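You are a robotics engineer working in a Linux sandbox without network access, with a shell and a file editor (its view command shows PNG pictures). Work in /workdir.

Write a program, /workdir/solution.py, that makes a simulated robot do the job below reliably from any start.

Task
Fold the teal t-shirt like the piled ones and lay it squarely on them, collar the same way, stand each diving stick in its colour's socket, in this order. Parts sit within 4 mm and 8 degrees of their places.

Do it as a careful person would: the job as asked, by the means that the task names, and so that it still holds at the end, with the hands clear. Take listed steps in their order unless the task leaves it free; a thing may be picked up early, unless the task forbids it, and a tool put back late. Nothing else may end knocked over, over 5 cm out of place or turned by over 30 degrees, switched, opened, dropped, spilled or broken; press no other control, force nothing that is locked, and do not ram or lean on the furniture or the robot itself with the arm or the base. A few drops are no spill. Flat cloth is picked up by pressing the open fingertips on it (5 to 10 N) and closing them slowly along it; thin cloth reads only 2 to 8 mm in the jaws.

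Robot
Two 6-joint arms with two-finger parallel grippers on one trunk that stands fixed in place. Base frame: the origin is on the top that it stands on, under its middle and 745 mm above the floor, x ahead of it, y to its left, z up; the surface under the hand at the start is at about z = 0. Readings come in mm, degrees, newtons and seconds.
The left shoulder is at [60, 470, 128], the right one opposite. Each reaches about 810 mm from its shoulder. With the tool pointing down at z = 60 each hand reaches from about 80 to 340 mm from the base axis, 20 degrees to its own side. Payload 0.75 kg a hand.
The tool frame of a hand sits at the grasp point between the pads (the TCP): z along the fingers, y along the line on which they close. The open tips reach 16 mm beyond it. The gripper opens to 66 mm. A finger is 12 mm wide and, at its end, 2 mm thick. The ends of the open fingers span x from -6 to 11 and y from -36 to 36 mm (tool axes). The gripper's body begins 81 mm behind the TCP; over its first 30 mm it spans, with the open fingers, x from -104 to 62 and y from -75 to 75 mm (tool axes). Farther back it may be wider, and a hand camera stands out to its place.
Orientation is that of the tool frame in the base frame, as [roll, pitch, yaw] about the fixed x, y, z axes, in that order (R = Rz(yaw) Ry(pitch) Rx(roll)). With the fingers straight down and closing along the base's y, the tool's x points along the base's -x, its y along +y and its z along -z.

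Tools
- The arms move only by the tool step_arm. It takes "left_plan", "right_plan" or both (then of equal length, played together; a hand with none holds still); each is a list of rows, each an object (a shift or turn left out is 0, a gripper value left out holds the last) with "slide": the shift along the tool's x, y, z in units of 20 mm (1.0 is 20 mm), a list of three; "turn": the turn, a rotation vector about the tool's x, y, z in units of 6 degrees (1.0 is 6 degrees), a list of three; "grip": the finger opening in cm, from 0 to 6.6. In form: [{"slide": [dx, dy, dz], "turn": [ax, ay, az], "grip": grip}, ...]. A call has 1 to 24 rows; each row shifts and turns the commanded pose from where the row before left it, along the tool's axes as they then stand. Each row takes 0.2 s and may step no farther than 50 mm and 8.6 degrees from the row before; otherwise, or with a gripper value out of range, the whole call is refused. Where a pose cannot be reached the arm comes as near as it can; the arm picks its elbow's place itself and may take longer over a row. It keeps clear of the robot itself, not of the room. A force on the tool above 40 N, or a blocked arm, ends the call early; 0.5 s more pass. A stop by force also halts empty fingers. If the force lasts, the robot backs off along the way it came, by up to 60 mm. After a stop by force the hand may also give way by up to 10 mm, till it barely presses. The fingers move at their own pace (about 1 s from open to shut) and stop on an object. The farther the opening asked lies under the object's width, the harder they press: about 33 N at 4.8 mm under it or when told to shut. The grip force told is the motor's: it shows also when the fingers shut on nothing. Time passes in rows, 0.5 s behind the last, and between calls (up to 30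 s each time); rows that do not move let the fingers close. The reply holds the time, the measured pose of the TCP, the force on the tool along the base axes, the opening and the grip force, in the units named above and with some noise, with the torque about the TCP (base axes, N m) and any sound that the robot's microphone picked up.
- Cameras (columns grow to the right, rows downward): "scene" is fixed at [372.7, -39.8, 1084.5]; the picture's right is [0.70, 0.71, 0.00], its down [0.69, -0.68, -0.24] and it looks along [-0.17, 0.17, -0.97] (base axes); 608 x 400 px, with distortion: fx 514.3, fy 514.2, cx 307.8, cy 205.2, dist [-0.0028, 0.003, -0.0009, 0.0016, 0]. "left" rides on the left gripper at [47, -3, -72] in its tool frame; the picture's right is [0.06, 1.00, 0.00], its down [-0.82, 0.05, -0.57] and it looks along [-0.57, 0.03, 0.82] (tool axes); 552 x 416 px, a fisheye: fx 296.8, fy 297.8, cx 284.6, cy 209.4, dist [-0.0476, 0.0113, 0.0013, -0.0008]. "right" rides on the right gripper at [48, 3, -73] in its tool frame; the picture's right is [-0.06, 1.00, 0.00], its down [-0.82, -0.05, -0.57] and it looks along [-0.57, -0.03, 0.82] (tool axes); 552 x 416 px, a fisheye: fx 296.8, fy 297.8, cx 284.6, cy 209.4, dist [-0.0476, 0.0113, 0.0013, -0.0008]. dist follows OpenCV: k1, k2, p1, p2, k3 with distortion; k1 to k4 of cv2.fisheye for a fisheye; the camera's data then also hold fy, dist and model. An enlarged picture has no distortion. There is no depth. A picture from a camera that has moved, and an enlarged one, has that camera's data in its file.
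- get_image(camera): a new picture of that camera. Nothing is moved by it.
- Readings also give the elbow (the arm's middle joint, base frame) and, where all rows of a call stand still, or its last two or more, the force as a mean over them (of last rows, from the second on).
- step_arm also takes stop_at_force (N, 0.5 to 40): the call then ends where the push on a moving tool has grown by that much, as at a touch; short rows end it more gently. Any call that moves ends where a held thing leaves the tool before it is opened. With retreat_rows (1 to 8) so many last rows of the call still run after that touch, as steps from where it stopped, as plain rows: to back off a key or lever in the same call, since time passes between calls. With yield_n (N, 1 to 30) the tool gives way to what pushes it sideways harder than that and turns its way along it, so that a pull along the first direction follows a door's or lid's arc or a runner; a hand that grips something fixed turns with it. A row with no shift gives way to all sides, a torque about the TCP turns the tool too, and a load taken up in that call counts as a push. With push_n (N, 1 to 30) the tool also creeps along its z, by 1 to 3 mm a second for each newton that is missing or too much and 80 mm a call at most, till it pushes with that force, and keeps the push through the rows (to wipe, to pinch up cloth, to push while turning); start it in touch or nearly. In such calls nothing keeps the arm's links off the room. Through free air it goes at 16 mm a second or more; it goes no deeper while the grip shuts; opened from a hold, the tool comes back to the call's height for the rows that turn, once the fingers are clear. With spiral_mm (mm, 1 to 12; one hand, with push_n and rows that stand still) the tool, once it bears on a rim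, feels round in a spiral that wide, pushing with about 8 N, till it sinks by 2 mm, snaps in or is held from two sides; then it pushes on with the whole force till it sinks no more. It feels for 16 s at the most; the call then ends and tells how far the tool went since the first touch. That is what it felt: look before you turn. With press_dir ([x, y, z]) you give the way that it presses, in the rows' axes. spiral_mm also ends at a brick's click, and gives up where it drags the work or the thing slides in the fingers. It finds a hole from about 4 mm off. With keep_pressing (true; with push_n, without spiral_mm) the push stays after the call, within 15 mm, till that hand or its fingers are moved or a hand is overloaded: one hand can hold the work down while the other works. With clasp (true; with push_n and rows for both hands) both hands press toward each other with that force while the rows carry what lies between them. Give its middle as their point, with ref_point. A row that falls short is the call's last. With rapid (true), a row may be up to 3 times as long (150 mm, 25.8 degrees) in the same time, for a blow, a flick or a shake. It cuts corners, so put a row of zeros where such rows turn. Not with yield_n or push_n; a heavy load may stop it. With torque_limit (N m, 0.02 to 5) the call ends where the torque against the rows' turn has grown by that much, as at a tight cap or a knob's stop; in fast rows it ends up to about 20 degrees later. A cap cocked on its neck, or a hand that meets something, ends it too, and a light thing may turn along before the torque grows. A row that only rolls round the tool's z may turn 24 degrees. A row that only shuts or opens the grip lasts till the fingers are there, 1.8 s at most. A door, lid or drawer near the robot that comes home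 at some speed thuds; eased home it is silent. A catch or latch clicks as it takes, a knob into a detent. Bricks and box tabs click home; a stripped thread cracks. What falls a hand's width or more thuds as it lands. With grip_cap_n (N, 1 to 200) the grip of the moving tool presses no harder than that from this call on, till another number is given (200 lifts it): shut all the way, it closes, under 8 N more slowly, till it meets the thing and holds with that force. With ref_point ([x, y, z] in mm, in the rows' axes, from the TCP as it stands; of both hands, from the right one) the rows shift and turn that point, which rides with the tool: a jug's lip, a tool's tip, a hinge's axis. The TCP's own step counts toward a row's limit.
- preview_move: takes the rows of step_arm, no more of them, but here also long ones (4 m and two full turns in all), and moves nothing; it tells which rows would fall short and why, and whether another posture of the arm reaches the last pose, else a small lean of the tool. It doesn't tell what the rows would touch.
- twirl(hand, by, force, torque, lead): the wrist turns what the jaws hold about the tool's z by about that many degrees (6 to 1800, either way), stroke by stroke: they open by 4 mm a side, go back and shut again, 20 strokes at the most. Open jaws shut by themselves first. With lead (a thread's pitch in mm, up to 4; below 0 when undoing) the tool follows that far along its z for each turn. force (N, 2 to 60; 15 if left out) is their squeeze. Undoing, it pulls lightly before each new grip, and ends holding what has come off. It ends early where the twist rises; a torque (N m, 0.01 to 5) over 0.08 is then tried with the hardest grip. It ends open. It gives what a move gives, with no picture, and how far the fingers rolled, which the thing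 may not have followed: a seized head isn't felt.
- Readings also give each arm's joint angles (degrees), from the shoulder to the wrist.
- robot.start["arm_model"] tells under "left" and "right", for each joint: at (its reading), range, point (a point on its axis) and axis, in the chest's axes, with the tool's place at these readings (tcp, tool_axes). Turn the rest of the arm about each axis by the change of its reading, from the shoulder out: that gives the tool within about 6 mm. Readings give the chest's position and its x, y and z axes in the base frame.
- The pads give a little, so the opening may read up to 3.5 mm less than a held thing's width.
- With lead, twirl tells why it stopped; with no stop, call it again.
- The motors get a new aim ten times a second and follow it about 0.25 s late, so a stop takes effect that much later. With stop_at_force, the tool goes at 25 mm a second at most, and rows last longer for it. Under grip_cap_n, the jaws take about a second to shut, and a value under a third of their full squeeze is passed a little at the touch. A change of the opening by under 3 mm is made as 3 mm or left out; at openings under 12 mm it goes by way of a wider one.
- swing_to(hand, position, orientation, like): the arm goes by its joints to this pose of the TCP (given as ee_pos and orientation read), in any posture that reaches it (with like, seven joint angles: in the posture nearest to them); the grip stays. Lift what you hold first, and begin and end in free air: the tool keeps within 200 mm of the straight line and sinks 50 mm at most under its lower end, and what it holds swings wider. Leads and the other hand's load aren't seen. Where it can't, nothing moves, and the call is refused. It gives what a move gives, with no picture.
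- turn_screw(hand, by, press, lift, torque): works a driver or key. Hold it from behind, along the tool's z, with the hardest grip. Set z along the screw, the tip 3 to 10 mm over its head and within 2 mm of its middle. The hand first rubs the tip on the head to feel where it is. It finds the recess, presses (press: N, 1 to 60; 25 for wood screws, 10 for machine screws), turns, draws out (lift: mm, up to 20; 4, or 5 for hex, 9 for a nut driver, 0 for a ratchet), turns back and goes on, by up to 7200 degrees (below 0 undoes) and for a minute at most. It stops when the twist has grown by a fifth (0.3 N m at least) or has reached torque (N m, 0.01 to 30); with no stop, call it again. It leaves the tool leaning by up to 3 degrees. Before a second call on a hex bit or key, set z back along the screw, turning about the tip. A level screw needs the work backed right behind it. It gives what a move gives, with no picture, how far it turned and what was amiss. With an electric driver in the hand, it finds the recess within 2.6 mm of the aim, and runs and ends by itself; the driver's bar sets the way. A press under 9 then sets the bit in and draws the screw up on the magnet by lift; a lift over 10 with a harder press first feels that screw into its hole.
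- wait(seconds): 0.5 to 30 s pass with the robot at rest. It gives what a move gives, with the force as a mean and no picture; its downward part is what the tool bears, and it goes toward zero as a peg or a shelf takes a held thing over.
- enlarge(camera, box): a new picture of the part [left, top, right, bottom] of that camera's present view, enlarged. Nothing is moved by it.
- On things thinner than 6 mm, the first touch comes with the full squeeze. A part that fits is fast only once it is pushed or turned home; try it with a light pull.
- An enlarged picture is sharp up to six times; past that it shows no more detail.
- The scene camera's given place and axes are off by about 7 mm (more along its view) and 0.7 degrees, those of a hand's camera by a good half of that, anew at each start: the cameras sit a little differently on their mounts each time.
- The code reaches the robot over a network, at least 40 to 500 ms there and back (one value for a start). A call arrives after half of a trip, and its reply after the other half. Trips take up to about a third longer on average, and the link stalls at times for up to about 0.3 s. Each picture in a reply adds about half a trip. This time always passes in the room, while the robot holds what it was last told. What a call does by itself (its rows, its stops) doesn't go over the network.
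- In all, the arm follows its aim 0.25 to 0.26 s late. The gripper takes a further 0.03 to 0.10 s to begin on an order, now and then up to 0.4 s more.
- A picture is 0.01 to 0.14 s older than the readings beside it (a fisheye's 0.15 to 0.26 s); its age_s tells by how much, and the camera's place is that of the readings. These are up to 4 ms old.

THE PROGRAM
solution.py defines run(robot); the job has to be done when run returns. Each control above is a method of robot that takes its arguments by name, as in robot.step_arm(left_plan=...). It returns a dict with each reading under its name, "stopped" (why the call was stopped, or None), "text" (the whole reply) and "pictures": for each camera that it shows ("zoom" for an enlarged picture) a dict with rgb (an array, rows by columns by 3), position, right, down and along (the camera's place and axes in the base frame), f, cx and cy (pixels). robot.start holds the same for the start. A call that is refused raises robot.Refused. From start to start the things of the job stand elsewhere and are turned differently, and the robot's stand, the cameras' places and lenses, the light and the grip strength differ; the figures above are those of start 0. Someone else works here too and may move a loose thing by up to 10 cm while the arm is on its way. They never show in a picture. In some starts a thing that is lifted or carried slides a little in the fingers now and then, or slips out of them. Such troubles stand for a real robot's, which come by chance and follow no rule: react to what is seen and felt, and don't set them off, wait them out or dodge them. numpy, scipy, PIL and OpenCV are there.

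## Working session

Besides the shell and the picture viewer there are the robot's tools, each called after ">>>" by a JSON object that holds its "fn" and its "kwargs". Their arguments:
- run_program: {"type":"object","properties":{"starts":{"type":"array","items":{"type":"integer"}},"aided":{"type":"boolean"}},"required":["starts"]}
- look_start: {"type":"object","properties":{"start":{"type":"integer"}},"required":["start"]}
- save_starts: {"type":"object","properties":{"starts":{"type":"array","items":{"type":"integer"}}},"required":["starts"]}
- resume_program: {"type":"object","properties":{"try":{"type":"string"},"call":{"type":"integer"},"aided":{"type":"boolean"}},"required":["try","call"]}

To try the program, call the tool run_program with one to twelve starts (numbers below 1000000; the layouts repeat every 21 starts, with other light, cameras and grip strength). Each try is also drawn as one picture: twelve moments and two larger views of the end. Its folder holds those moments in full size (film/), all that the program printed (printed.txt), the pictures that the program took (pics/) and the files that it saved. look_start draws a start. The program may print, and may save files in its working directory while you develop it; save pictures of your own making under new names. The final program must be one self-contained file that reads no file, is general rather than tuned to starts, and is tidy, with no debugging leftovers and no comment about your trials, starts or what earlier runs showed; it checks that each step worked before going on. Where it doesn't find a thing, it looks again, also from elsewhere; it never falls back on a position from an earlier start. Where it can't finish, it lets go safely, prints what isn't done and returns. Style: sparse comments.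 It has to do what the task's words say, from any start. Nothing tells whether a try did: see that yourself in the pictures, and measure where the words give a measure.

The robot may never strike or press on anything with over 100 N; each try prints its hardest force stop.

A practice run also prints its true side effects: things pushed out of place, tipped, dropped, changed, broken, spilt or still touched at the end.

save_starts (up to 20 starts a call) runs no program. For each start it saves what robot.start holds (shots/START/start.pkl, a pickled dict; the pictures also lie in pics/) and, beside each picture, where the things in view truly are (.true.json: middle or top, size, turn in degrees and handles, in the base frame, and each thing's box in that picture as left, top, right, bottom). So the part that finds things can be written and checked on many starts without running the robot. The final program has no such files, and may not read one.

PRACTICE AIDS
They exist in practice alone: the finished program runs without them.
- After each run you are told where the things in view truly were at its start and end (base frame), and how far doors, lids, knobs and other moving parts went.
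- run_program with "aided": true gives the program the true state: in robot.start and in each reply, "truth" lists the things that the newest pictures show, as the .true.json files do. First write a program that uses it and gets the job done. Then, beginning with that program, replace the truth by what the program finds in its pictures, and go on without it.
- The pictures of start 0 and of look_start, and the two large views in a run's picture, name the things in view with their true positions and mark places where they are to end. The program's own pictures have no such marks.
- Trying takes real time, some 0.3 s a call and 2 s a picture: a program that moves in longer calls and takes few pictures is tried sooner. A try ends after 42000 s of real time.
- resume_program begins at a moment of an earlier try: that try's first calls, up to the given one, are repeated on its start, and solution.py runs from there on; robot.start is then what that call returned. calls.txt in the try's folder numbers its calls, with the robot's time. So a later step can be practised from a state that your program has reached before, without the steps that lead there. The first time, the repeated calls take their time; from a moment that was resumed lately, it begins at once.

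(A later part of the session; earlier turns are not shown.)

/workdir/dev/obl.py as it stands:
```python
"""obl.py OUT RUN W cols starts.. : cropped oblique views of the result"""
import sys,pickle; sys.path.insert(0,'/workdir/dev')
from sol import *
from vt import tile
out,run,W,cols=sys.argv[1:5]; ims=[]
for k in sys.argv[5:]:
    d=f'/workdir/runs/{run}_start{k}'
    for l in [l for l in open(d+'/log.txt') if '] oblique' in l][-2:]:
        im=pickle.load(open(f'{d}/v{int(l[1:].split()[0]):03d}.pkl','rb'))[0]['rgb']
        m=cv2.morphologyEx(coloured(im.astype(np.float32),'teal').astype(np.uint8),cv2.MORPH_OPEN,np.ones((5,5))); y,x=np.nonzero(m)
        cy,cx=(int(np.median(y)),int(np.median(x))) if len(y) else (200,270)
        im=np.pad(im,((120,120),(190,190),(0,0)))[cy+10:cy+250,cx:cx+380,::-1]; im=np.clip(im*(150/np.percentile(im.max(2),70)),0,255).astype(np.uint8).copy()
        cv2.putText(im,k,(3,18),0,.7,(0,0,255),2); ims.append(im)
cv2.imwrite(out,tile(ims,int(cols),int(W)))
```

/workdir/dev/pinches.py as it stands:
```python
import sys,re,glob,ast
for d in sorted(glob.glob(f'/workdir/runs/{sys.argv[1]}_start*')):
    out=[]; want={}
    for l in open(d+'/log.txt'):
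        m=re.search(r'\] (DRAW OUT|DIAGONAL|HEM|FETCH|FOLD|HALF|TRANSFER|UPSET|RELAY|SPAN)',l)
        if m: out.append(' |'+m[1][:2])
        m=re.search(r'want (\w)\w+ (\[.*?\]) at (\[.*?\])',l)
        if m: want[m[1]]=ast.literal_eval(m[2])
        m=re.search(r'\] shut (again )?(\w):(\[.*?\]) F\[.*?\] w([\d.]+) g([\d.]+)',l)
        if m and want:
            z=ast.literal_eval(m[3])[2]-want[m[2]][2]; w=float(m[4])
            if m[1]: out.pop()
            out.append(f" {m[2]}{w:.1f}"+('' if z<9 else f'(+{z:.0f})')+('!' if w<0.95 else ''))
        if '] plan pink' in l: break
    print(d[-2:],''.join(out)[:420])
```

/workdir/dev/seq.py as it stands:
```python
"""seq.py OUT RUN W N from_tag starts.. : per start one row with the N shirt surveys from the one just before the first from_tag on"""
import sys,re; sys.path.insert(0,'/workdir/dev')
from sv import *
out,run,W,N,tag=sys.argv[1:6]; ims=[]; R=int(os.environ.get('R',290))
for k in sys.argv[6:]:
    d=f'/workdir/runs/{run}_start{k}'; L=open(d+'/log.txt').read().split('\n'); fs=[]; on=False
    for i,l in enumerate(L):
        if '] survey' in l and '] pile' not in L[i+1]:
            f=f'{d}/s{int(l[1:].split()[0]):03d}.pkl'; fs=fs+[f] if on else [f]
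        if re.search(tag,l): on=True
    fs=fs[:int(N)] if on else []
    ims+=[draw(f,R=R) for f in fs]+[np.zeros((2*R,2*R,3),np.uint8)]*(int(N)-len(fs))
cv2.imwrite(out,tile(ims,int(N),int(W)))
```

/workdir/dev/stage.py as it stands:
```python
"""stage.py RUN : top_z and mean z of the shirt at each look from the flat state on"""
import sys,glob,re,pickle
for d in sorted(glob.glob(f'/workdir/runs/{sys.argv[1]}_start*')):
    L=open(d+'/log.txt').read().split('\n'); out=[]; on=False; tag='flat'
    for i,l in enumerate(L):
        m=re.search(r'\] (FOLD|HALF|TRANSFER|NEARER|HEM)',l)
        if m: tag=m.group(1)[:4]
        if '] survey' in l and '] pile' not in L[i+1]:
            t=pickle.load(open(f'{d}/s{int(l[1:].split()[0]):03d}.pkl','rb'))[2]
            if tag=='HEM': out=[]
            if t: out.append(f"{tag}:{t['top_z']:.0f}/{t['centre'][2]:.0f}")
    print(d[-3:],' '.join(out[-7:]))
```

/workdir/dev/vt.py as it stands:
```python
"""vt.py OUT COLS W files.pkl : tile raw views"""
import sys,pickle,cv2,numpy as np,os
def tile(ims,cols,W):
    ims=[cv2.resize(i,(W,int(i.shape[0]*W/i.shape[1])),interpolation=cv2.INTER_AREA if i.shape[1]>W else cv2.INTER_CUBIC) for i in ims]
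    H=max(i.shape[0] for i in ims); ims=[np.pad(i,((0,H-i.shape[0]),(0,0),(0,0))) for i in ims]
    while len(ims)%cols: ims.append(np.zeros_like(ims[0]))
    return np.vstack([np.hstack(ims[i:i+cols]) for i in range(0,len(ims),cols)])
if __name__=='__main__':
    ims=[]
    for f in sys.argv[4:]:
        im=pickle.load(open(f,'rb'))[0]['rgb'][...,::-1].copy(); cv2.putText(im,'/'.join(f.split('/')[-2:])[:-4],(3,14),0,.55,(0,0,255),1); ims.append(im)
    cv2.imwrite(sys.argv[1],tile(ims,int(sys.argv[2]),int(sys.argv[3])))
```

>>> {"fn": "run_program", "kwargs": {"starts": [168,169,171,172,173,174,175,176,179,182,186,188], "aided": true}}

```text
start 168: the program ran to its end; ended at 373 s after 197 calls; force stops 0; side effects: none; picture: runs/022_start168/film.png
truly, at the start (base frame, mm): teal t-shirt middle [369.0, -128.0, 26.0], its own corners (two of the hem, then the upper outer ends) [[351.0, -121.0, 1.0], [385.0, -179.0, 1.0], [407.0, -215.0, 5.0], [302.0, -55.0, 1.0]], the middle of its top edge [370.0, -243.0, 1.0], 24% lying open; red diving stick middle [469.0, 410.0, 8.0], turned -30.0 degrees; yellow diving stick middle [521.0, 219.0, 8.0], turned 127.0 degrees; green diving stick middle [369.0, 235.0, 8.0], turned -38.0 degrees; blue diving stick middle [520.0, 443.0, 8.0], turned 0.0 degrees; pink diving stick middle [411.0, 403.0, 8.0], turned 88.0 degrees; purple diving stick middle [445.0, 158.0, 8.0], turned 153.0 degrees; diving stick stand middle [295.0, 435.0, 18.0], turned -180.0 degrees; folded white t-shirt middle [172.0, 189.0, 31.0], turned 79.0 degrees; folded orange t-shirt middle [175.0, 201.0, 10.0], turned 76.0 degrees
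truly, at the end (base frame, mm): teal t-shirt middle [196.0, 183.0, 54.0], its own corners (two of the hem, then the upper outer ends) [[119.0, 59.0, 2.0], [136.0, 219.0, 47.0], [195.0, 246.0, 59.0], [143.0, 180.0, 49.0]], the middle of its top edge [75.0, 239.0, 43.0], 31% lying open; red diving stick middle [469.0, 410.0, 8.0], turned -30.0 degrees; yellow diving stick middle [521.0, 219.0, 8.0], turned 127.0 degrees; green diving stick middle [369.0, 235.0, 8.0], turned -38.0 degrees; blue diving stick middle [520.0, 443.0, 8.0], turned 0.0 degrees; pink diving stick middle [411.0, 403.0, 8.0], turned 88.0 degrees; purple diving stick middle [445.0, 158.0, 8.0], turned 153.0 degrees; diving stick stand middle [295.0, 435.0, 18.0], turned -180.0 degrees

start 169: the program ran to its end; ended at 738 s after 432 calls; force stops 0; side effects: none; picture: runs/022_start169/film.png
truly, at the start (base frame, mm): teal t-shirt middle [274.0, -259.0, 26.0], its own corners (two of the hem, then the upper outer ends) [[256.0, -263.0, 1.0], [316.0, -293.0, 1.0], [354.0, -312.0, 5.0], [179.0, -234.0, 1.0]], the middle of its top edge [337.0, -356.0, 1.0], 24% lying open; red diving stick middle [468.0, 310.0, 8.0], turned -30.0 degrees; yellow diving stick middle [526.0, 62.0, 8.0], turned 125.0 degrees; green diving stick middle [382.0, 171.0, 8.0], turned -25.0 degrees; blue diving stick middle [532.0, 211.0, 8.0], turned 6.0 degrees; pink diving stick middle [409.0, 329.0, 8.0], turned 38.0 degrees; purple diving stick middle [465.0, 144.0, 8.0], turned 148.0 degrees; folded white t-shirt middle [210.0, 43.0, 31.0], turned 94.0 degrees; folded orange t-shirt middle [208.0, 49.0, 10.0], turned 92.0 degrees; diving stick stand middle [295.0, 335.0, 18.0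], turned -180.0 degrees
truly, at the end (base frame, mm): teal t-shirt middle [428.0, -182.0, 15.0], its own corners (two of the hem, then the upper outer ends) [[549.0, -185.0, 2.0], [516.0, -120.0, 17.0], [456.0, -185.0, 17.0], [403.0, -142.0, 16.0]], the middle of its top edge [535.0, -165.0, 2.0], 26% lying open; red diving stick middle [345.0, 359.0, 66.0], turned -130.0 degrees; yellow diving stick middle [295.0, 359.0, 66.0], turned -120.0 degrees; green diving stick middle [244.0, 359.0, 66.0], turned 70.0 degrees; blue diving stick middle [345.0, 309.0, 66.0], turned 80.0 degrees; pink diving stick middle [296.0, 310.0, 66.0], turned -150.0 degrees; purple diving stick middle [244.0, 310.0, 66.0], turned 60.0 degrees; diving stick stand middle [295.0, 335.0, 18.0], turned -180.0 degrees
Not done (t-shirt): dev time

start 171: the program ran to its end; ended at 354 s after 183 calls; force stops 0; side effects: none; picture: runs/022_start171/film.png
truly, at the start (base frame, mm): teal t-shirt middle [328.0, -341.0, 26.0], its own corners (two of the hem, then the upper outer ends) [[309.0, -339.0, 1.0], [357.0, -386.0, 1.0], [387.0, -416.0, 5.0], [245.0, -287.0, 1.0]], the middle of its top edge [358.0, -452.0, 1.0], 24% lying open; red diving stick middle [411.0, 279.0, 8.0], turned -27.0 degrees; yellow diving stick middle [471.0, 65.0, 8.0], turned 140.0 degrees; green diving stick middle [375.0, 121.0, 8.0], turned -15.0 degrees; blue diving stick middle [468.0, 267.0, 8.0], turned 17.0 degrees; pink diving stick middle [369.0, 260.0, 8.0], turned 32.0 degrees; purple diving stick middle [383.0, -14.0, 8.0], turned -175.0 degrees; folded white t-shirt middle [212.0, 83.0, 31.0], turned 94.0 degrees; diving stick stand middle [245.0, 285.0, 18.0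], turned -180.0 degrees; folded orange t-shirt middle [210.0, 89.0, 10.0], turned 92.0 degrees
truly, at the end (base frame, mm): teal t-shirt middle [237.0, 89.0, 58.0], its own corners (two of the hem, then the upper outer ends) [[153.0, 37.0, 45.0], [144.0, 148.0, 47.0], [205.0, 91.0, 58.0], [254.0, 128.0, 50.0]], the middle of its top edge [110.0, 94.0, 43.0], 26% lying open; red diving stick middle [411.0, 279.0, 8.0], turned -27.0 degrees; yellow diving stick middle [471.0, 65.0, 8.0], turned 140.0 degrees; green diving stick middle [375.0, 121.0, 8.0], turned 152.0 degrees; blue diving stick middle [468.0, 267.0, 8.0], turned 17.0 degrees; pink diving stick middle [369.0, 260.0, 8.0], turned 32.0 degrees; purple diving stick middle [384.0, -9.0, 8.0], turned 25.0 degrees; diving stick stand middle [245.0, 285.0, 18.0], turned -180.0 degrees

start 172: the program ran to its end; ended at 382 s after 183 calls; force stops 0; side effects: none; picture: runs/022_start172/film.png
truly, at the start (base frame, mm): teal t-shirt middle [342.0, -219.0, 26.0], its own corners (two of the hem, then the upper outer ends) [[323.0, -220.0, 1.0], [377.0, -260.0, 1.0], [411.0, -284.0, 5.0], [253.0, -177.0, 1.0]], the middle of its top edge [387.0, -325.0, 1.0], 24% lying open; red diving stick middle [456.0, 319.0, 8.0], turned -34.0 degrees; yellow diving stick middle [521.0, 144.0, 8.0], turned 132.0 degrees; green diving stick middle [407.0, 153.0, 8.0], turned -3.0 degrees; blue diving stick middle [511.0, 347.0, 8.0], turned -5.0 degrees; pink diving stick middle [403.0, 304.0, 8.0], turned 53.0 degrees; purple diving stick middle [466.0, 106.0, 8.0], turned 159.0 degrees; diving stick stand middle [295.0, 335.0, 18.0], turned -180.0 degrees; folded white t-shirt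 middle [203.0, 113.0, 31.0], turned 93.0 degrees; folded orange t-shirt middle [202.0, 120.0, 10.0], turned 91.0 degrees
truly, at the end (base frame, mm): teal t-shirt middle [227.0, 119.0, 55.0], its own corners (two of the hem, then the upper outer ends) [[146.0, 46.0, 48.0], [123.0, 170.0, 48.0], [195.0, 118.0, 69.0], [221.0, 154.0, 61.0]], the middle of its top edge [105.0, 117.0, 43.0], 29% lying open; red diving stick middle [456.0, 319.0, 8.0], turned -34.0 degrees; yellow diving stick middle [521.0, 144.0, 8.0], turned 132.0 degrees; green diving stick middle [407.0, 153.0, 8.0], turned -3.0 degrees; blue diving stick middle [511.0, 347.0, 8.0], turned -5.0 degrees; pink diving stick middle [403.0, 304.0, 8.0], turned 53.0 degrees; purple diving stick middle [466.0, 106.0, 8.0], turned -12.0 degrees; diving stick stand middle [295.0, 335.0, 18.0], turned -180.0 degrees
Not done (t-shirt): dev time

start 173: the program ran to its end; ended at 318 s after 181 calls; force stops 0; side effects: none; picture: runs/022_start173/film.png
truly, at the start (base frame, mm): teal t-shirt middle [271.0, -158.0, 26.0], its own corners (two of the hem, then the upper outer ends) [[252.0, -157.0, 1.0], [302.0, -201.0, 1.0], [335.0, -229.0, 5.0], [185.0, -109.0, 1.0]], the middle of its top edge [308.0, -267.0, 1.0], 24% lying open; red diving stick middle [460.0, 346.0, 8.0], turned -33.0 degrees; yellow diving stick middle [510.0, 197.0, 8.0], turned 117.0 degrees; green diving stick middle [400.0, 123.0, 8.0], turned 3.0 degrees; blue diving stick middle [518.0, 356.0, 8.0], turned 1.0 degrees; pink diving stick middle [411.0, 352.0, 8.0], turned 26.0 degrees; purple diving stick middle [470.0, 210.0, 8.0], turned 162.0 degrees; diving stick stand middle [295.0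, 385.0, 18.0], turned -180.0 degrees; folded white t-shirt middle [214.0, 91.0, 31.0], turned 113.0 degrees; folded orange t-shirt middle [212.0, 100.0, 10.0], turned 111.0 degrees
truly, at the end (base frame, mm): teal t-shirt middle [250.0, 100.0, 53.0], its own corners (two of the hem, then the upper outer ends) [[227.0, -28.0, 2.0], [152.0, 81.0, 55.0], [282.0, 125.0, 57.0], [247.0, 148.0, 58.0]], the middle of its top edge [145.0, 41.0, 43.0], 30% lying open; red diving stick middle [460.0, 346.0, 8.0], turned -33.0 degrees; yellow diving stick middle [510.0, 197.0, 8.0], turned 117.0 degrees; green diving stick middle [400.0, 123.0, 8.0], turned 3.0 degrees; blue diving stick middle [518.0, 356.0, 8.0], turned 1.0 degrees; pink diving stick middle [411.0, 352.0, 8.0], turned 26.0 degrees; purple diving stick middle [470.0, 210.0, 8.0], turned 162.0 degrees; diving stick stand middle [295.0, 385.0, 18.0], turned -180.0 degrees
Not done (t-shirt): dev time

start 174: the program ran to its end; ended at 378 s after 180 calls; force stops 0; side effects: none; picture: runs/022_start174/film.png
truly, at the start (base frame, mm): teal t-shirt middle [335.0, -318.0, 26.0], its own corners (two of the hem, then the upper outer ends) [[317.0, -326.0, 1.0], [382.0, -344.0, 1.0], [423.0, -354.0, 5.0], [236.0, -312.0, 1.0]], the middle of its top edge [415.0, -400.0, 1.0], 24% lying open; red diving stick middle [471.0, 201.0, 8.0], turned -35.0 degrees; yellow diving stick middle [513.0, 23.0, 8.0], turned 112.0 degrees; green diving stick middle [427.0, 41.0, 8.0], turned -12.0 degrees; blue diving stick middle [520.0, 257.0, 8.0], turned 16.0 degrees; pink diving stick middle [405.0, 262.0, 8.0], turned 27.0 degrees; purple diving stick middle [470.0, 60.0, 8.0],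 turned 162.0 degrees; diving stick stand middle [295.0, 235.0, 18.0], turned -180.0 degrees; folded white t-shirt middle [226.0, 38.0, 31.0], turned 75.0 degrees; folded orange t-shirt middle [230.0, 46.0, 10.0], turned 72.0 degrees
truly, at the end (base frame, mm): teal t-shirt middle [250.0, 47.0, 52.0], its own corners (two of the hem, then the upper outer ends) [[126.0, 3.0, 56.0], [194.0, 157.0, 36.0], [290.0, 130.0, 37.0], [234.0, 78.0, 46.0]], the middle of its top edge [131.0, 55.0, 45.0], 32% lying open; red diving stick middle [471.0, 201.0, 8.0], turned -35.0 degrees; yellow diving stick middle [513.0, 23.0, 8.0], turned 169.0 degrees; green diving stick middle [427.0, 41.0, 8.0], turned -12.0 degrees; blue diving stick middle [520.0, 257.0, 8.0], turned 16.0 degrees; pink diving stick middle [405.0, 262.0, 8.0], turned 27.0 degrees; purple diving stick middle [470.0, 60.0, 8.0], turned 162.0 degrees
Not done (t-shirt): dev time

start 175: the program ran to its end; ended at 344 s after 182 calls; force stops 0; side effects: none; picture: runs/022_start175/film.png
truly, at the start (base frame, mm): teal t-shirt middle [315.0, -267.0, 26.0], its own corners (two of the hem, then the upper outer ends) [[296.0, -268.0, 1.0], [348.0, -309.0, 1.0], [382.0, -335.0, 5.0], [226.0, -223.0, 1.0]], the middle of its top edge [357.0, -374.0, 1.0], 24% lying open; red diving stick middle [456.0, 309.0, 8.0], turned -29.0 degrees; yellow diving stick middle [520.0, 110.0, 8.0], turned 113.0 degrees; green diving stick middle [419.0, 51.0, 8.0], turned -14.0 degrees; blue diving stick middle [504.0, 354.0, 8.0], turned 15.0 degrees; pink diving stick middle [403.0, 356.0, 8.0], turned 21.0 degrees; purple diving stick middle [466.0, 115.0, 8.0], turned 165.0 degrees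; diving stick stand middle [295.0, 335.0, 18.0], turned -180.0 degrees; folded white t-shirt middle [243.0, 78.0, 31.0], turned 86.0 degrees; folded orange t-shirt middle [245.0, 91.0, 10.0], turned 83.0 degrees
truly, at the end (base frame, mm): teal t-shirt middle [262.0, 66.0, 59.0], its own corners (two of the hem, then the upper outer ends) [[184.0, 16.0, 44.0], [225.0, 109.0, 48.0], [213.0, 85.0, 54.0], [223.0, 79.0, 49.0]], the middle of its top edge [121.0, 58.0, 38.0], 28% lying open; red diving stick middle [456.0, 309.0, 8.0], turned -29.0 degrees; yellow diving stick middle [520.0, 110.0, 8.0], turned 113.0 degrees; green diving stick middle [419.0, 51.0, 8.0], turned -2.0 degrees; blue diving stick middle [504.0, 354.0, 8.0], turned 15.0 degrees; pink diving stick middle [403.0, 356.0, 8.0], turned 21.0 degrees; purple diving stick middle [466.0, 115.0, 8.0], turned 165.0 degrees; diving stick stand middle [295.0, 335.0, 18.0], turned -180.0 degrees

start 176: the program ran to its end; ended at 402 s after 189 calls; force stops 0; side effects: none; picture: runs/022_start176/film.png
truly, at the start (base frame, mm): teal t-shirt middle [312.0, -221.0, 26.0], its own corners (two of the hem, then the upper outer ends) [[293.0, -224.0, 1.0], [351.0, -258.0, 1.0], [387.0, -279.0, 5.0], [219.0, -189.0, 1.0]], the middle of its top edge [367.0, -322.0, 1.0], 24% lying open; red diving stick middle [469.0, 363.0, 8.0], turned -28.0 degrees; yellow diving stick middle [523.0, 161.0, 8.0], turned 132.0 degrees; green diving stick middle [418.0, 158.0, 8.0], turned 1.0 degrees; blue diving stick middle [511.0, 359.0, 8.0], turned 6.0 degrees; pink diving stick middle [400.0, 353.0, 8.0], turned 49.0 degrees; purple diving stick middle [472.0, 223.0, 8.0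], turned 164.0 degrees; diving stick stand middle [295.0, 385.0, 18.0], turned -180.0 degrees; folded white t-shirt middle [237.0, 120.0, 31.0], turned 93.0 degrees; folded orange t-shirt middle [236.0, 127.0, 10.0], turned 91.0 degrees
truly, at the end (base frame, mm): teal t-shirt middle [259.0, 136.0, 57.0], its own corners (two of the hem, then the upper outer ends) [[180.0, 75.0, 49.0], [174.0, 172.0, 51.0], [256.0, 129.0, 54.0], [266.0, 161.0, 52.0]], the middle of its top edge [134.0, 111.0, 43.0], 28% lying open; red diving stick middle [469.0, 363.0, 8.0], turned -28.0 degrees; yellow diving stick middle [523.0, 161.0, 8.0], turned 132.0 degrees; green diving stick middle [418.0, 158.0, 8.0], turned 1.0 degrees; blue diving stick middle [511.0, 359.0, 8.0], turned 6.0 degrees; pink diving stick middle [400.0, 353.0, 8.0], turned 49.0 degrees; purple diving stick middle [472.0, 223.0, 8.0], turned 164.0 degrees; diving stick stand middle [295.0, 385.0, 18.0], turned -180.0 degrees
Not done (t-shirt): dev time

start 179: the program ran to its end; ended at 415 s after 188 calls; force stops 0; side effects: none; picture: runs/022_start179/film.png
truly, at the start (base frame, mm): teal t-shirt middle [376.0, -153.0, 26.0], its own corners (two of the hem, then the upper outer ends) [[357.0, -155.0, 1.0], [414.0, -191.0, 1.0], [450.0, -212.0, 5.0], [283.0, -119.0, 1.0]], the middle of its top edge [430.0, -255.0, 1.0], 24% lying open; red diving stick middle [459.0, 369.0, 8.0], turned -34.0 degrees; yellow diving stick middle [518.0, 158.0, 8.0], turned 132.0 degrees; green diving stick middle [427.0, 201.0, 8.0], turned -17.0 degrees; blue diving stick middle [507.0, 351.0, 8.0], turned -2.0 degrees; pink diving stick middle [419.0, 377.0, 8.0], turned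 27.0 degrees; purple diving stick middle [470.0, 210.0, 8.0], turned 162.0 degrees; diving stick stand middle [295.0, 385.0, 18.0], turned -180.0 degrees; folded white t-shirt middle [240.0, 145.0, 31.0], turned 123.0 degrees; folded orange t-shirt middle [238.0, 156.0, 10.0], turned 121.0 degrees
truly, at the end (base frame, mm): teal t-shirt middle [267.0, 155.0, 56.0], its own corners (two of the hem, then the upper outer ends) [[236.0, 59.0, 53.0], [190.0, 115.0, 49.0], [261.0, 123.0, 54.0], [288.0, 194.0, 60.0]], the middle of its top edge [150.0, 94.0, 43.0], 28% lying open; red diving stick middle [459.0, 369.0, 8.0], turned -34.0 degrees; yellow diving stick middle [518.0, 158.0, 8.0], turned 132.0 degrees; green diving stick middle [427.0, 201.0, 8.0], turned -17.0 degrees; blue diving stick middle [507.0, 351.0, 8.0], turned -2.0 degrees; pink diving stick middle [419.0, 377.0, 8.0], turned 27.0 degrees; purple diving stick middle [470.0, 210.0, 8.0], turned 162.0 degrees; diving stick stand middle [295.0, 385.0, 18.0], turned -180.0 degrees

start 182: the program ran to its end; ended at 683 s after 353 calls; force stops 0; side effects: swim tee on the floor; picture: runs/022_start182/film.png
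truly, at the start (base frame, mm): teal t-shirt middle [375.0, -334.0, 26.0], its own corners (two of the hem, then the upper outer ends) [[356.0, -335.0, 1.0], [411.0, -372.0, 1.0], [447.0, -395.0, 5.0], [283.0, -296.0, 1.0]], the middle of its top edge [425.0, -437.0, 1.0], 24% lying open; red diving stick middle [461.0, 286.0, 8.0], turned -34.0 degrees; yellow diving stick middle [523.0, 63.0, 8.0], turned 148.0 degrees; green diving stick middle [424.0, 66.0, 8.0], turned -11.0 degrees; blue diving stick middle [506.0, 281.0, 8.0], turned 1.0 degrees; pink diving stick middle [401.0, 305.0, 8.0], turned 40.0 degrees; purple diving stick middle [472.0, 79.0, 8.0], turned 160.0 degrees; folded white t-shirt middle [261.0, 93.0, 31.0], turned 93.0 degrees; folded orange t-shirt middle [260.0, 100.0, 10.0], turned 91.0 degrees; diving stick stand middle [295.0, 285.0, 18.0], turned -180.0 degrees
truly, at the end (base frame, mm): red diving stick middle [346.0, 309.0, 66.0], turned -139.0 degrees; yellow diving stick middle [296.0, 310.0, 66.0], turned -150.0 degrees; green diving stick middle [245.0, 310.0, 66.0], turned -102.0 degrees; blue diving stick middle [346.0, 260.0, 66.0], turned -89.0 degrees; pink diving stick middle [295.0, 260.0, 66.0], turned -152.0 degrees; purple diving stick middle [246.0, 260.0, 66.0], turned -1.0 degrees; diving stick stand middle [295.0, 285.0, 18.0], turned -180.0 degrees
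Not done (t-shirt): the teal t-shirt was not found

start 186: the program ran to its end; ended at 317 s after 186 calls; force stops 0; side effects: none; picture: runs/022_start186/film.png
truly, at the start (base frame, mm): teal t-shirt middle [326.0, -217.0, 26.0], its own corners (two of the hem, then the upper outer ends) [[308.0, -212.0, 1.0], [345.0, -267.0, 1.0], [369.0, -302.0, 5.0], [255.0, -148.0, 1.0]], the middle of its top edge [334.0, -332.0, 1.0], 24% lying open; red diving stick middle [462.0, 342.0, 8.0], turned -30.0 degrees; yellow diving stick middle [525.0, 147.0, 8.0], turned 83.0 degrees; green diving stick middle [411.0, 105.0, 8.0], turned 8.0 degrees; blue diving stick middle [522.0, 305.0, 8.0], turned 16.0 degrees; pink diving stick middle [411.0, 298.0, 8.0], turned 26.0 degrees; purple diving stick middle [469.0, 146.0, 8.0], turned 166.0 degrees; folded white t-shirt middle [204.0, 67.0, 31.0], turned 74.0 degrees; folded orange t-shirt middle [209.0, 75.0, 10.0], turned 71.0 degrees; diving stick stand middle [295.0, 335.0, 18.0], turned -180.0 degrees
truly, at the end (base frame, mm): teal t-shirt middle [211.0, 52.0, 54.0], its own corners (two of the hem, then the upper outer ends) [[124.0, -15.0, 41.0], [164.0, 177.0, 47.0], [137.0, 121.0, 43.0], [267.0, 95.0, 58.0]], the middle of its top edge [77.0, 24.0, 35.0], 31% lying open; red diving stick middle [462.0, 342.0, 8.0], turned -30.0 degrees; yellow diving stick middle [525.0, 147.0, 8.0], turned 83.0 degrees; green diving stick middle [411.0, 105.0, 8.0], turned 8.0 degrees; blue diving stick middle [522.0, 305.0, 8.0], turned 16.0 degrees; pink diving stick middle [411.0, 298.0, 8.0], turned 26.0 degrees; purple diving stick middle [469.0, 146.0, 8.0], turned 166.0 degrees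; diving stick stand middle [295.0, 335.0, 18.0], turned -180.0 degrees
Not done (t-shirt): dev time

start 188: the program ran to its end; ended at 383 s after 180 calls; force stops 0; side effects: none; picture: runs/022_start188/film.png
truly, at the start (base frame, mm): teal t-shirt middle [271.0, -137.0, 26.0], its own corners (two of the hem, then the upper outer ends) [[252.0, -133.0, 1.0], [294.0, -185.0, 1.0], [320.0, -218.0, 5.0], [195.0, -73.0, 1.0]], the middle of its top edge [287.0, -251.0, 1.0], 24% lying open; red diving stick middle [411.0, 460.0, 8.0], turned -29.0 degrees; yellow diving stick middle [467.0, 304.0, 8.0], turned 138.0 degrees; green diving stick middle [357.0, 251.0, 8.0], turned -5.0 degrees; blue diving stick middle [479.0, 491.0, 8.0], turned 9.0 degrees; pink diving stick middle [365.0, 435.0, 8.0], turned 37.0 degrees; purple diving stick middle [421.0, 290.0, 8.0], turned 169.0 degrees; diving stick stand middle [245.0, 485.0, 18.0], turned -180.0 degrees; folded white t-shirt middle [188.0, 233.0, 31.0], turned 97.0 degrees; folded orange t-shirt middle [186.0, 238.0, 10.0], turned 94.0 degrees
truly, at the end (base frame, mm): teal t-shirt middle [212.0, 232.0, 54.0], its own corners (two of the hem, then the upper outer ends) [[114.0, 150.0, 48.0], [104.0, 283.0, 50.0], [181.0, 193.0, 52.0], [205.0, 237.0, 48.0]], the middle of its top edge [100.0, 237.0, 44.0], 28% lying open; red diving stick middle [411.0, 460.0, 8.0], turned -29.0 degrees; yellow diving stick middle [467.0, 304.0, 8.0], turned 138.0 degrees; green diving stick middle [357.0, 251.0, 8.0], turned -5.0 degrees; blue diving stick middle [479.0, 491.0, 8.0], turned 9.0 degrees; pink diving stick middle [365.0, 435.0, 8.0], turned 37.0 degrees; purple diving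 stick middle [421.0, 290.0, 8.0], turned 169.0 degrees; diving stick stand middle [245.0, 485.0, 18.0], turned -180.0 degrees; folded white t-shirt middle [188.0, 233.0, 31.0], turned 97.0 degrees; folded orange t-shirt middle [186.0, 238.0, 10.0], turned 94.0 degrees
```

```bash
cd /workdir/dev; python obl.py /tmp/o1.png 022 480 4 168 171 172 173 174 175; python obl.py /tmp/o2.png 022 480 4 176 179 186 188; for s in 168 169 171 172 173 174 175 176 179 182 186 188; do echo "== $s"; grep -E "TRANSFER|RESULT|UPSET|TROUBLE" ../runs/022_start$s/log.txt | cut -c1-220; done
```

```text
== 168
[156 t=279.9 r=4266] TRANSFER size 213.1 191.9 angle 0.5 bias [0.0, 0.0]
[163 t=298.1 r=4331] UPSET the fingers did not take the cloth
[174 t=314.9 r=4398] TRANSFER size 213.3 184.1 angle 1.8 bias [0.0, 0.0]
[192 t=363.4 r=5549] RESULT size [245.2, 196.4] overhang far,left,near,right [12.4, -4.6, 3.0, 12.8] angle 0.5 collar [-13.1, 24.0] 3.2277226 face True
== 169
[105 t=195.0 r=2108] UPSET the shirt slipped out of the fingers
[174 t=317.0 r=4572] TRANSFER size 213.2 207.2 angle -2.6 bias [0.0, 0.0]
[181 t=332.2 r=4626] UPSET the fingers did not take the cloth
[192 t=351.4 r=4674] TRANSFER size 211.1 198.4 angle -1.5 bias [0.0, 0.0]
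[199 t=367.5 r=4719] UPSET the fingers did not take the cloth
[210 t=386.8 r=4767] TRANSFER size 210.8 199.5 angle -1.6 bias [0.0, 0.0]
[217 t=403.0 r=4810] UPSET the fingers did not take the cloth
[224 t=415.6 r=4842] UPSET the folding came undone
[230 t=422.5 r=4863] TROUBLE dev time
== 171
[158 t=299.4 r=4709] TRANSFER size 212.1 163.3 angle -3.6 bias [0.0, 0.0]
[176 t=342.3 r=5535] RESULT size [234.9, 189.1] overhang far,left,near,right [10.8, -0.2, -5.4, -1.5] angle 4.5 collar [-10.3, 32.7] 2.6391733 face True
== 172
[158 t=321.5 r=4716] TRANSFER size 215.9 181.6 angle 0.6 bias [0.0, 0.0]
[176 t=369.3 r=5627] RESULT size [228.4, 212.6] overhang far,left,near,right [15.9, 9.3, -10.3, 3.1] angle 4.5 collar [-11.4, 15.6] 2.7541046 face True
[181 t=378.3 r=5649] TROUBLE dev time
== 173
[156 t=264.2 r=3724] TRANSFER size 216.0 205.8 angle 3.4 bias [0.0, 0.0]
[174 t=307.0 r=5312] RESULT size [219.9, 202.6] overhang far,left,near,right [13.1, 5.7, -14.1, 11.4] angle 7.5 collar [-10.5, 4.8] 2.8170989 face True
[179 t=314.4 r=5332] TROUBLE dev time
== 174
[155 t=313.0 r=4702] TRANSFER size 208.1 218.4 angle 0.0 bias [0.0, 0.0]
[173 t=364.8 r=5624] RESULT size [230.0, 221.2] overhang far,left,near,right [7.7, 37.8, -5.7, -1.9] angle -2.0 collar [-12.1, -21.6] 2.3181698 face True
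[178 t=374.0 r=5646] TROUBLE dev time
== 175
[159 t=294.2 r=4281] TRANSFER size 226.8 189.3 angle -1.2 bias [0.0, 0.0]
[175 t=332.5 r=5298] RESULT size [254.4, 185.1] overhang far,left,near,right [13.2, -8.1, 12.3, 4.0] angle -0.5 collar None 4.138289 face True
== 176
[161 t=325.1 r=4978] TRANSFER size 222.5 195.7 angle 3.1 bias [0.0, 0.0]
[182 t=388.7 r=5817] RESULT size [251.8, 188.5] overhang far,left,near,right [12.8, 16.8, -0.7, -3.3] angle -6.5 collar [-3.4, -31.3] 3.8297923 face True
[187 t=397.9 r=5834] TROUBLE dev time
== 179
[163 t=352.0 r=5147] TRANSFER size 216.0 174.9 angle -0.4 bias [0.0, 0.0]
[181 t=399.5 r=5870] RESULT size [230.2, 195.3] overhang far,left,near,right [6.0, -3.4, -1.2, 9.0] angle 2.0 collar [-8.4, 14.5] 2.9408374 face True
== 182
[162 t=338.2 r=4788] TROUBLE the teal t-shirt was not found
== 186
[160 t=262.1 r=3921] TRANSFER size 227.2 204.0 angle 2.6 bias [0.0, 0.0]
[179 t=306.0 r=5273] RESULT size [249.8, 220.2] overhang far,left,near,right [10.3, 18.3, 10.5, 13.0] angle 0.0 collar None 5.624591 face True
[184 t=313.5 r=5295] TROUBLE dev time
== 188
[158 t=316.1 r=4241] TRANSFER size 210.7 190.0 angle -1.2 bias [0.0, 0.0]
[175 t=371.8 r=5522] RESULT size [221.1, 200.3] overhang far,left,near,right [10.5, 4.8, -18.1, 8.8] angle -4.0 collar [-10.8, 9.8] 2.622122 face True
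```

View /tmp/o1.png

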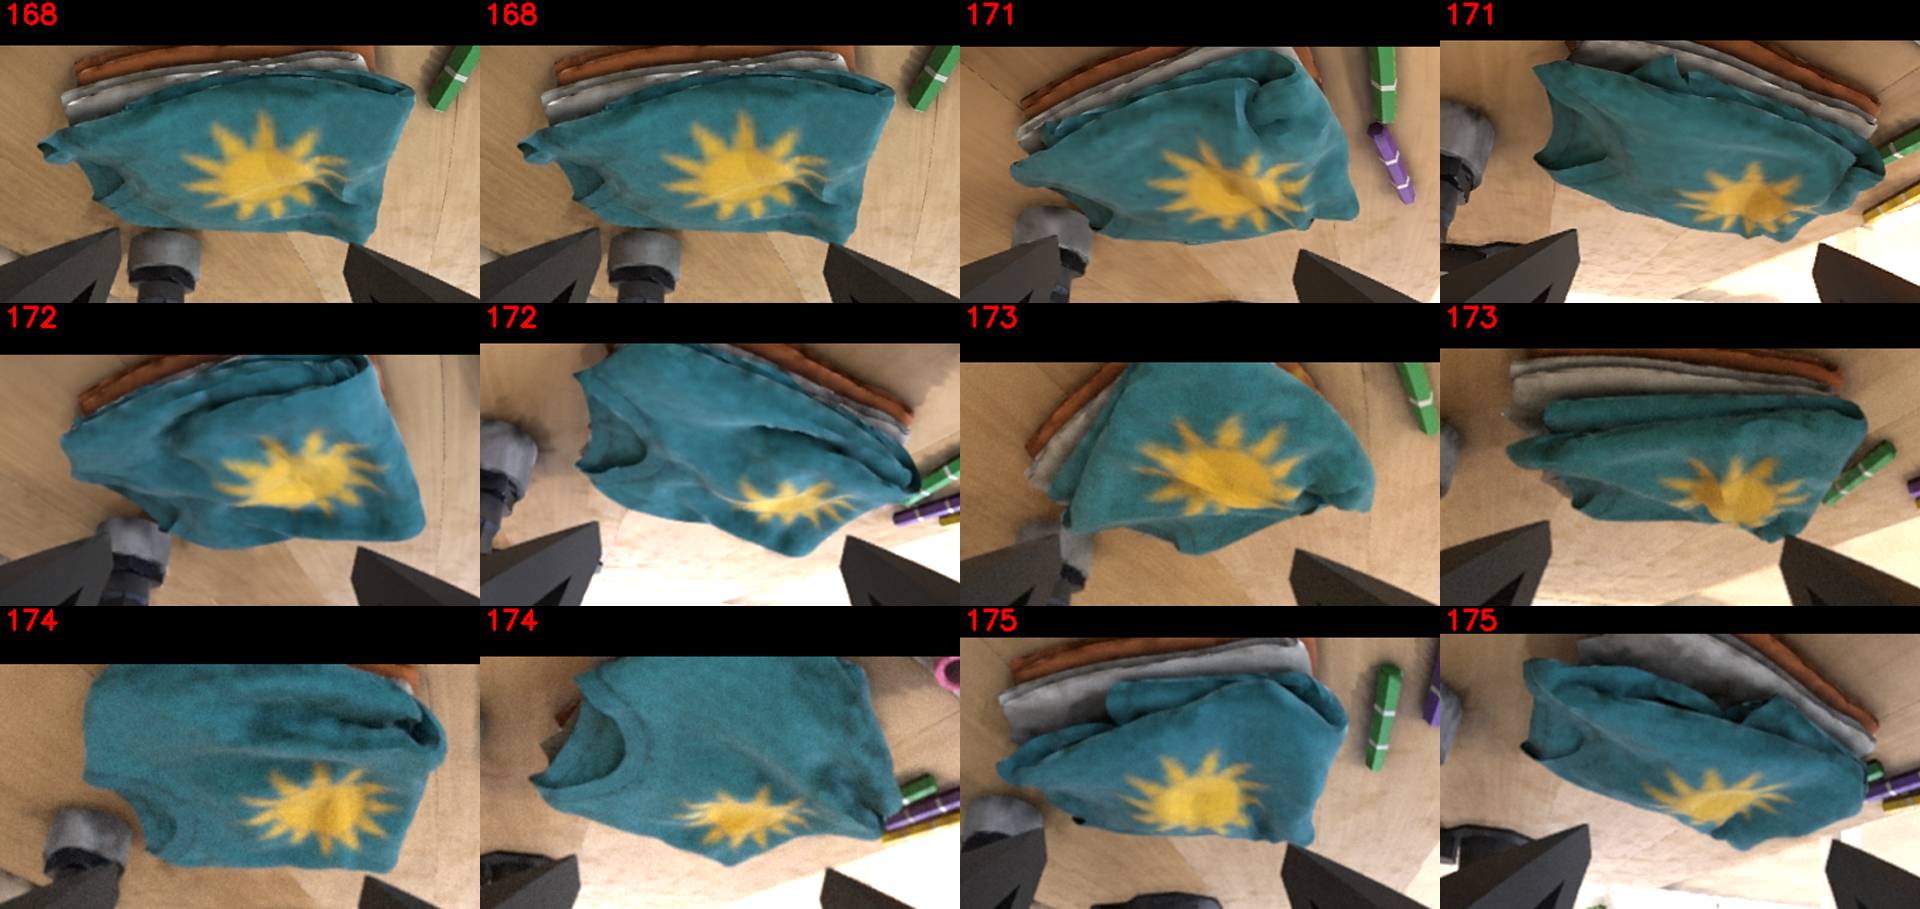

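View /tmp/o2.png

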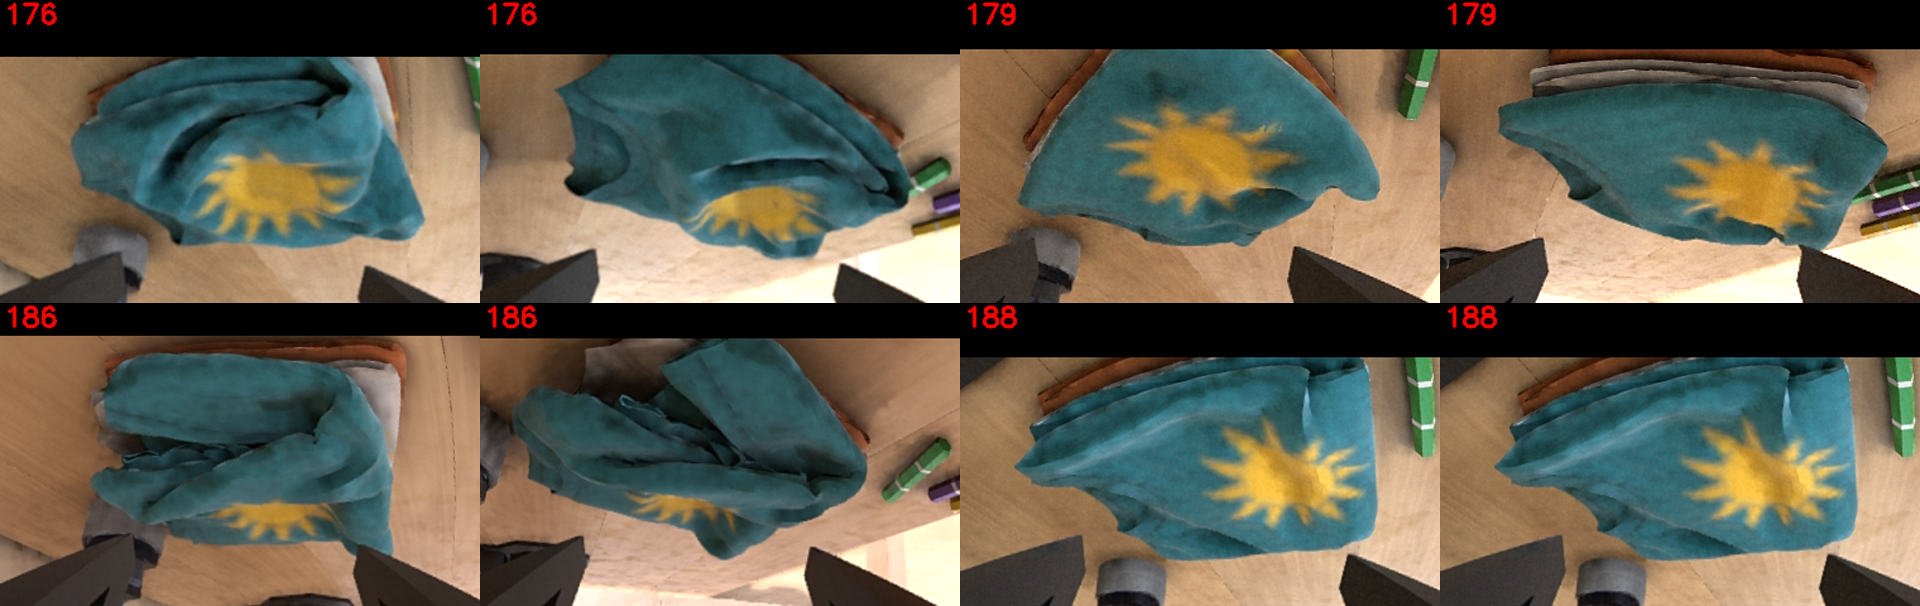

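```bash
cd /workdir/dev; R=250 python seq.py /tmp/s1.png 022 380 5 '  body' 168 171 172 173; R=250 python seq.py /tmp/s2.png 022 380 5 '  body' 174 175 176 179;  R=250 python seq.py /tmp/s3.png 022 380 5 '  body' 186 188 169; python stage.py 022; python pinches.py 022 | tail -40
```

```text
168 HEM:24/4 FOLD:31/7 FOLD:44/10 HALF:48/16 TRAN:48/16 TRAN:81/54
169 FOLD:33/7 FOLD:39/9 HALF:51/15 TRAN:51/15 TRAN:51/15 TRAN:51/15 TRAN:51/15
171 HEM:29/4 FOLD:31/8 FOLD:49/11 HALF:49/18 TRAN:87/58
172 HEM:31/4 FOLD:31/7 FOLD:44/10 HALF:47/16 TRAN:82/55
173 HEM:37/4 FOLD:36/7 FOLD:46/12 HALF:48/16 TRAN:81/53
174 HEM:34/4 FOLD:39/7 FOLD:40/9 HALF:48/15 TRAN:84/52
175 HEM:24/4 FOLD:32/7 FOLD:43/9 HALF:54/17 TRAN:89/59
176 HEM:33/5 FOLD:35/8 FOLD:34/10 HALF:46/16 TRAN:92/57
179 HEM:29/4 FOLD:32/7 FOLD:39/10 HALF:44/16 TRAN:86/56
182 HEM:35/4 FOLD:45/9 FOLD:49/12
186 HEM:22/4 FOLD:33/7 FOLD:47/11 HALF:44/17 TRAN:87/54
188 HEM:28/3 FOLD:34/7 FOLD:33/9 HALF:41/14 TRAN:82/54
68  |DR r5.6 |DI l3.6 r4.4 |HE l2.4 r6.8 |FO r4.4 |FO r5.6 |FO r7.2 |FO r4.8 |HA l4.0 r4.4 |TR |UP |TR l8.4 r6.8
69  |DR r4.2 |DI l3.0 r4.2 |HE l2.7 r4.9 |FO r1.9 |UP |FO r1.9 |FO r2.7 |FO r4.6 |FO r3.8 |HA l3.4 r3.8 |TR |UP |TR |UP |TR |UP |UP
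71  |DR r4.2 |DI l4.0 r3.6 |HE l2.5 r6.3 |FO r1.9 |FO r6.3 |FO r6.1(+16) |FO r0.0! r3.0 |HA l3.0 r5.9 |TR l7.2 r7.8
72  |DR r4.0 |DI l4.0 r4.7 |HE l2.5 r5.8 |FO r4.3 |FO r5.8 |FO r6.5 |FO r7.6 |HA l5.0 r5.8 |TR l11.2 r7.9
73  |DR r3.8 |DI l3.8 r3.1 |HE l3.5 r5.2 |FO r5.6 |FO r5.2 |FO r2.1 |FO r2.1 |HA l4.2 r3.1 |TR l8.0 r7.7
74  |DR r4.1 |DI l3.4 r4.3 |HE l5.3 r4.1 |FO r2.2 |FO r4.6 |FO r1.9 |FO r1.7 |HA l4.1 r4.1 |TR l7.4 r7.9
75  |DR r5.3 |DI l4.0 r3.6 |HE l1.7 r5.6 |FO r4.6 |FO r5.6 |FO r4.3 |FO r5.9 |HA l2.0 r1.7 |TR l6.3 r7.9
76  |DR r4.7 |DI l3.7 r4.2 |HE l4.5 r2.9 |FO r4.7 |FO r6.4 |FO r6.1 |FO r5.1 |HA l4.2 r7.1 |TR l11.3 r6.2
79  |DR r4.2 |DI l3.4 r3.6 |HE l2.1 r4.2 |FO r3.6 |FO r5.2 |FO r2.1 |FO r2.6 |HA l3.1 r3.6 |TR l7.3 r8.3
82  |DR r4.2 |DI l3.6 r4.4 |HE l2.2 r7.0 |FO r0.0! r3.1 |FO r5.6 |FO r2.0 |FO r2.2 |HA l4.8 r4.6
86  |DR r3.5 |DI l3.5 r3.1 |HE l2.3 r2.0 |FO r3.5 |FO r4.7 |FO r6.2 |FO r3.5 |HA l3.5 r3.5 |TR l6.2 r8.2
88  |DR r4.8 |DI l3.6 r4.0 |HE l2.3 r6.1 |FO r2.3 |FO r4.4 |FO r5.5 |FO r5.9 |HA l3.6 r7.8 |TR l8.1 r8.7
```

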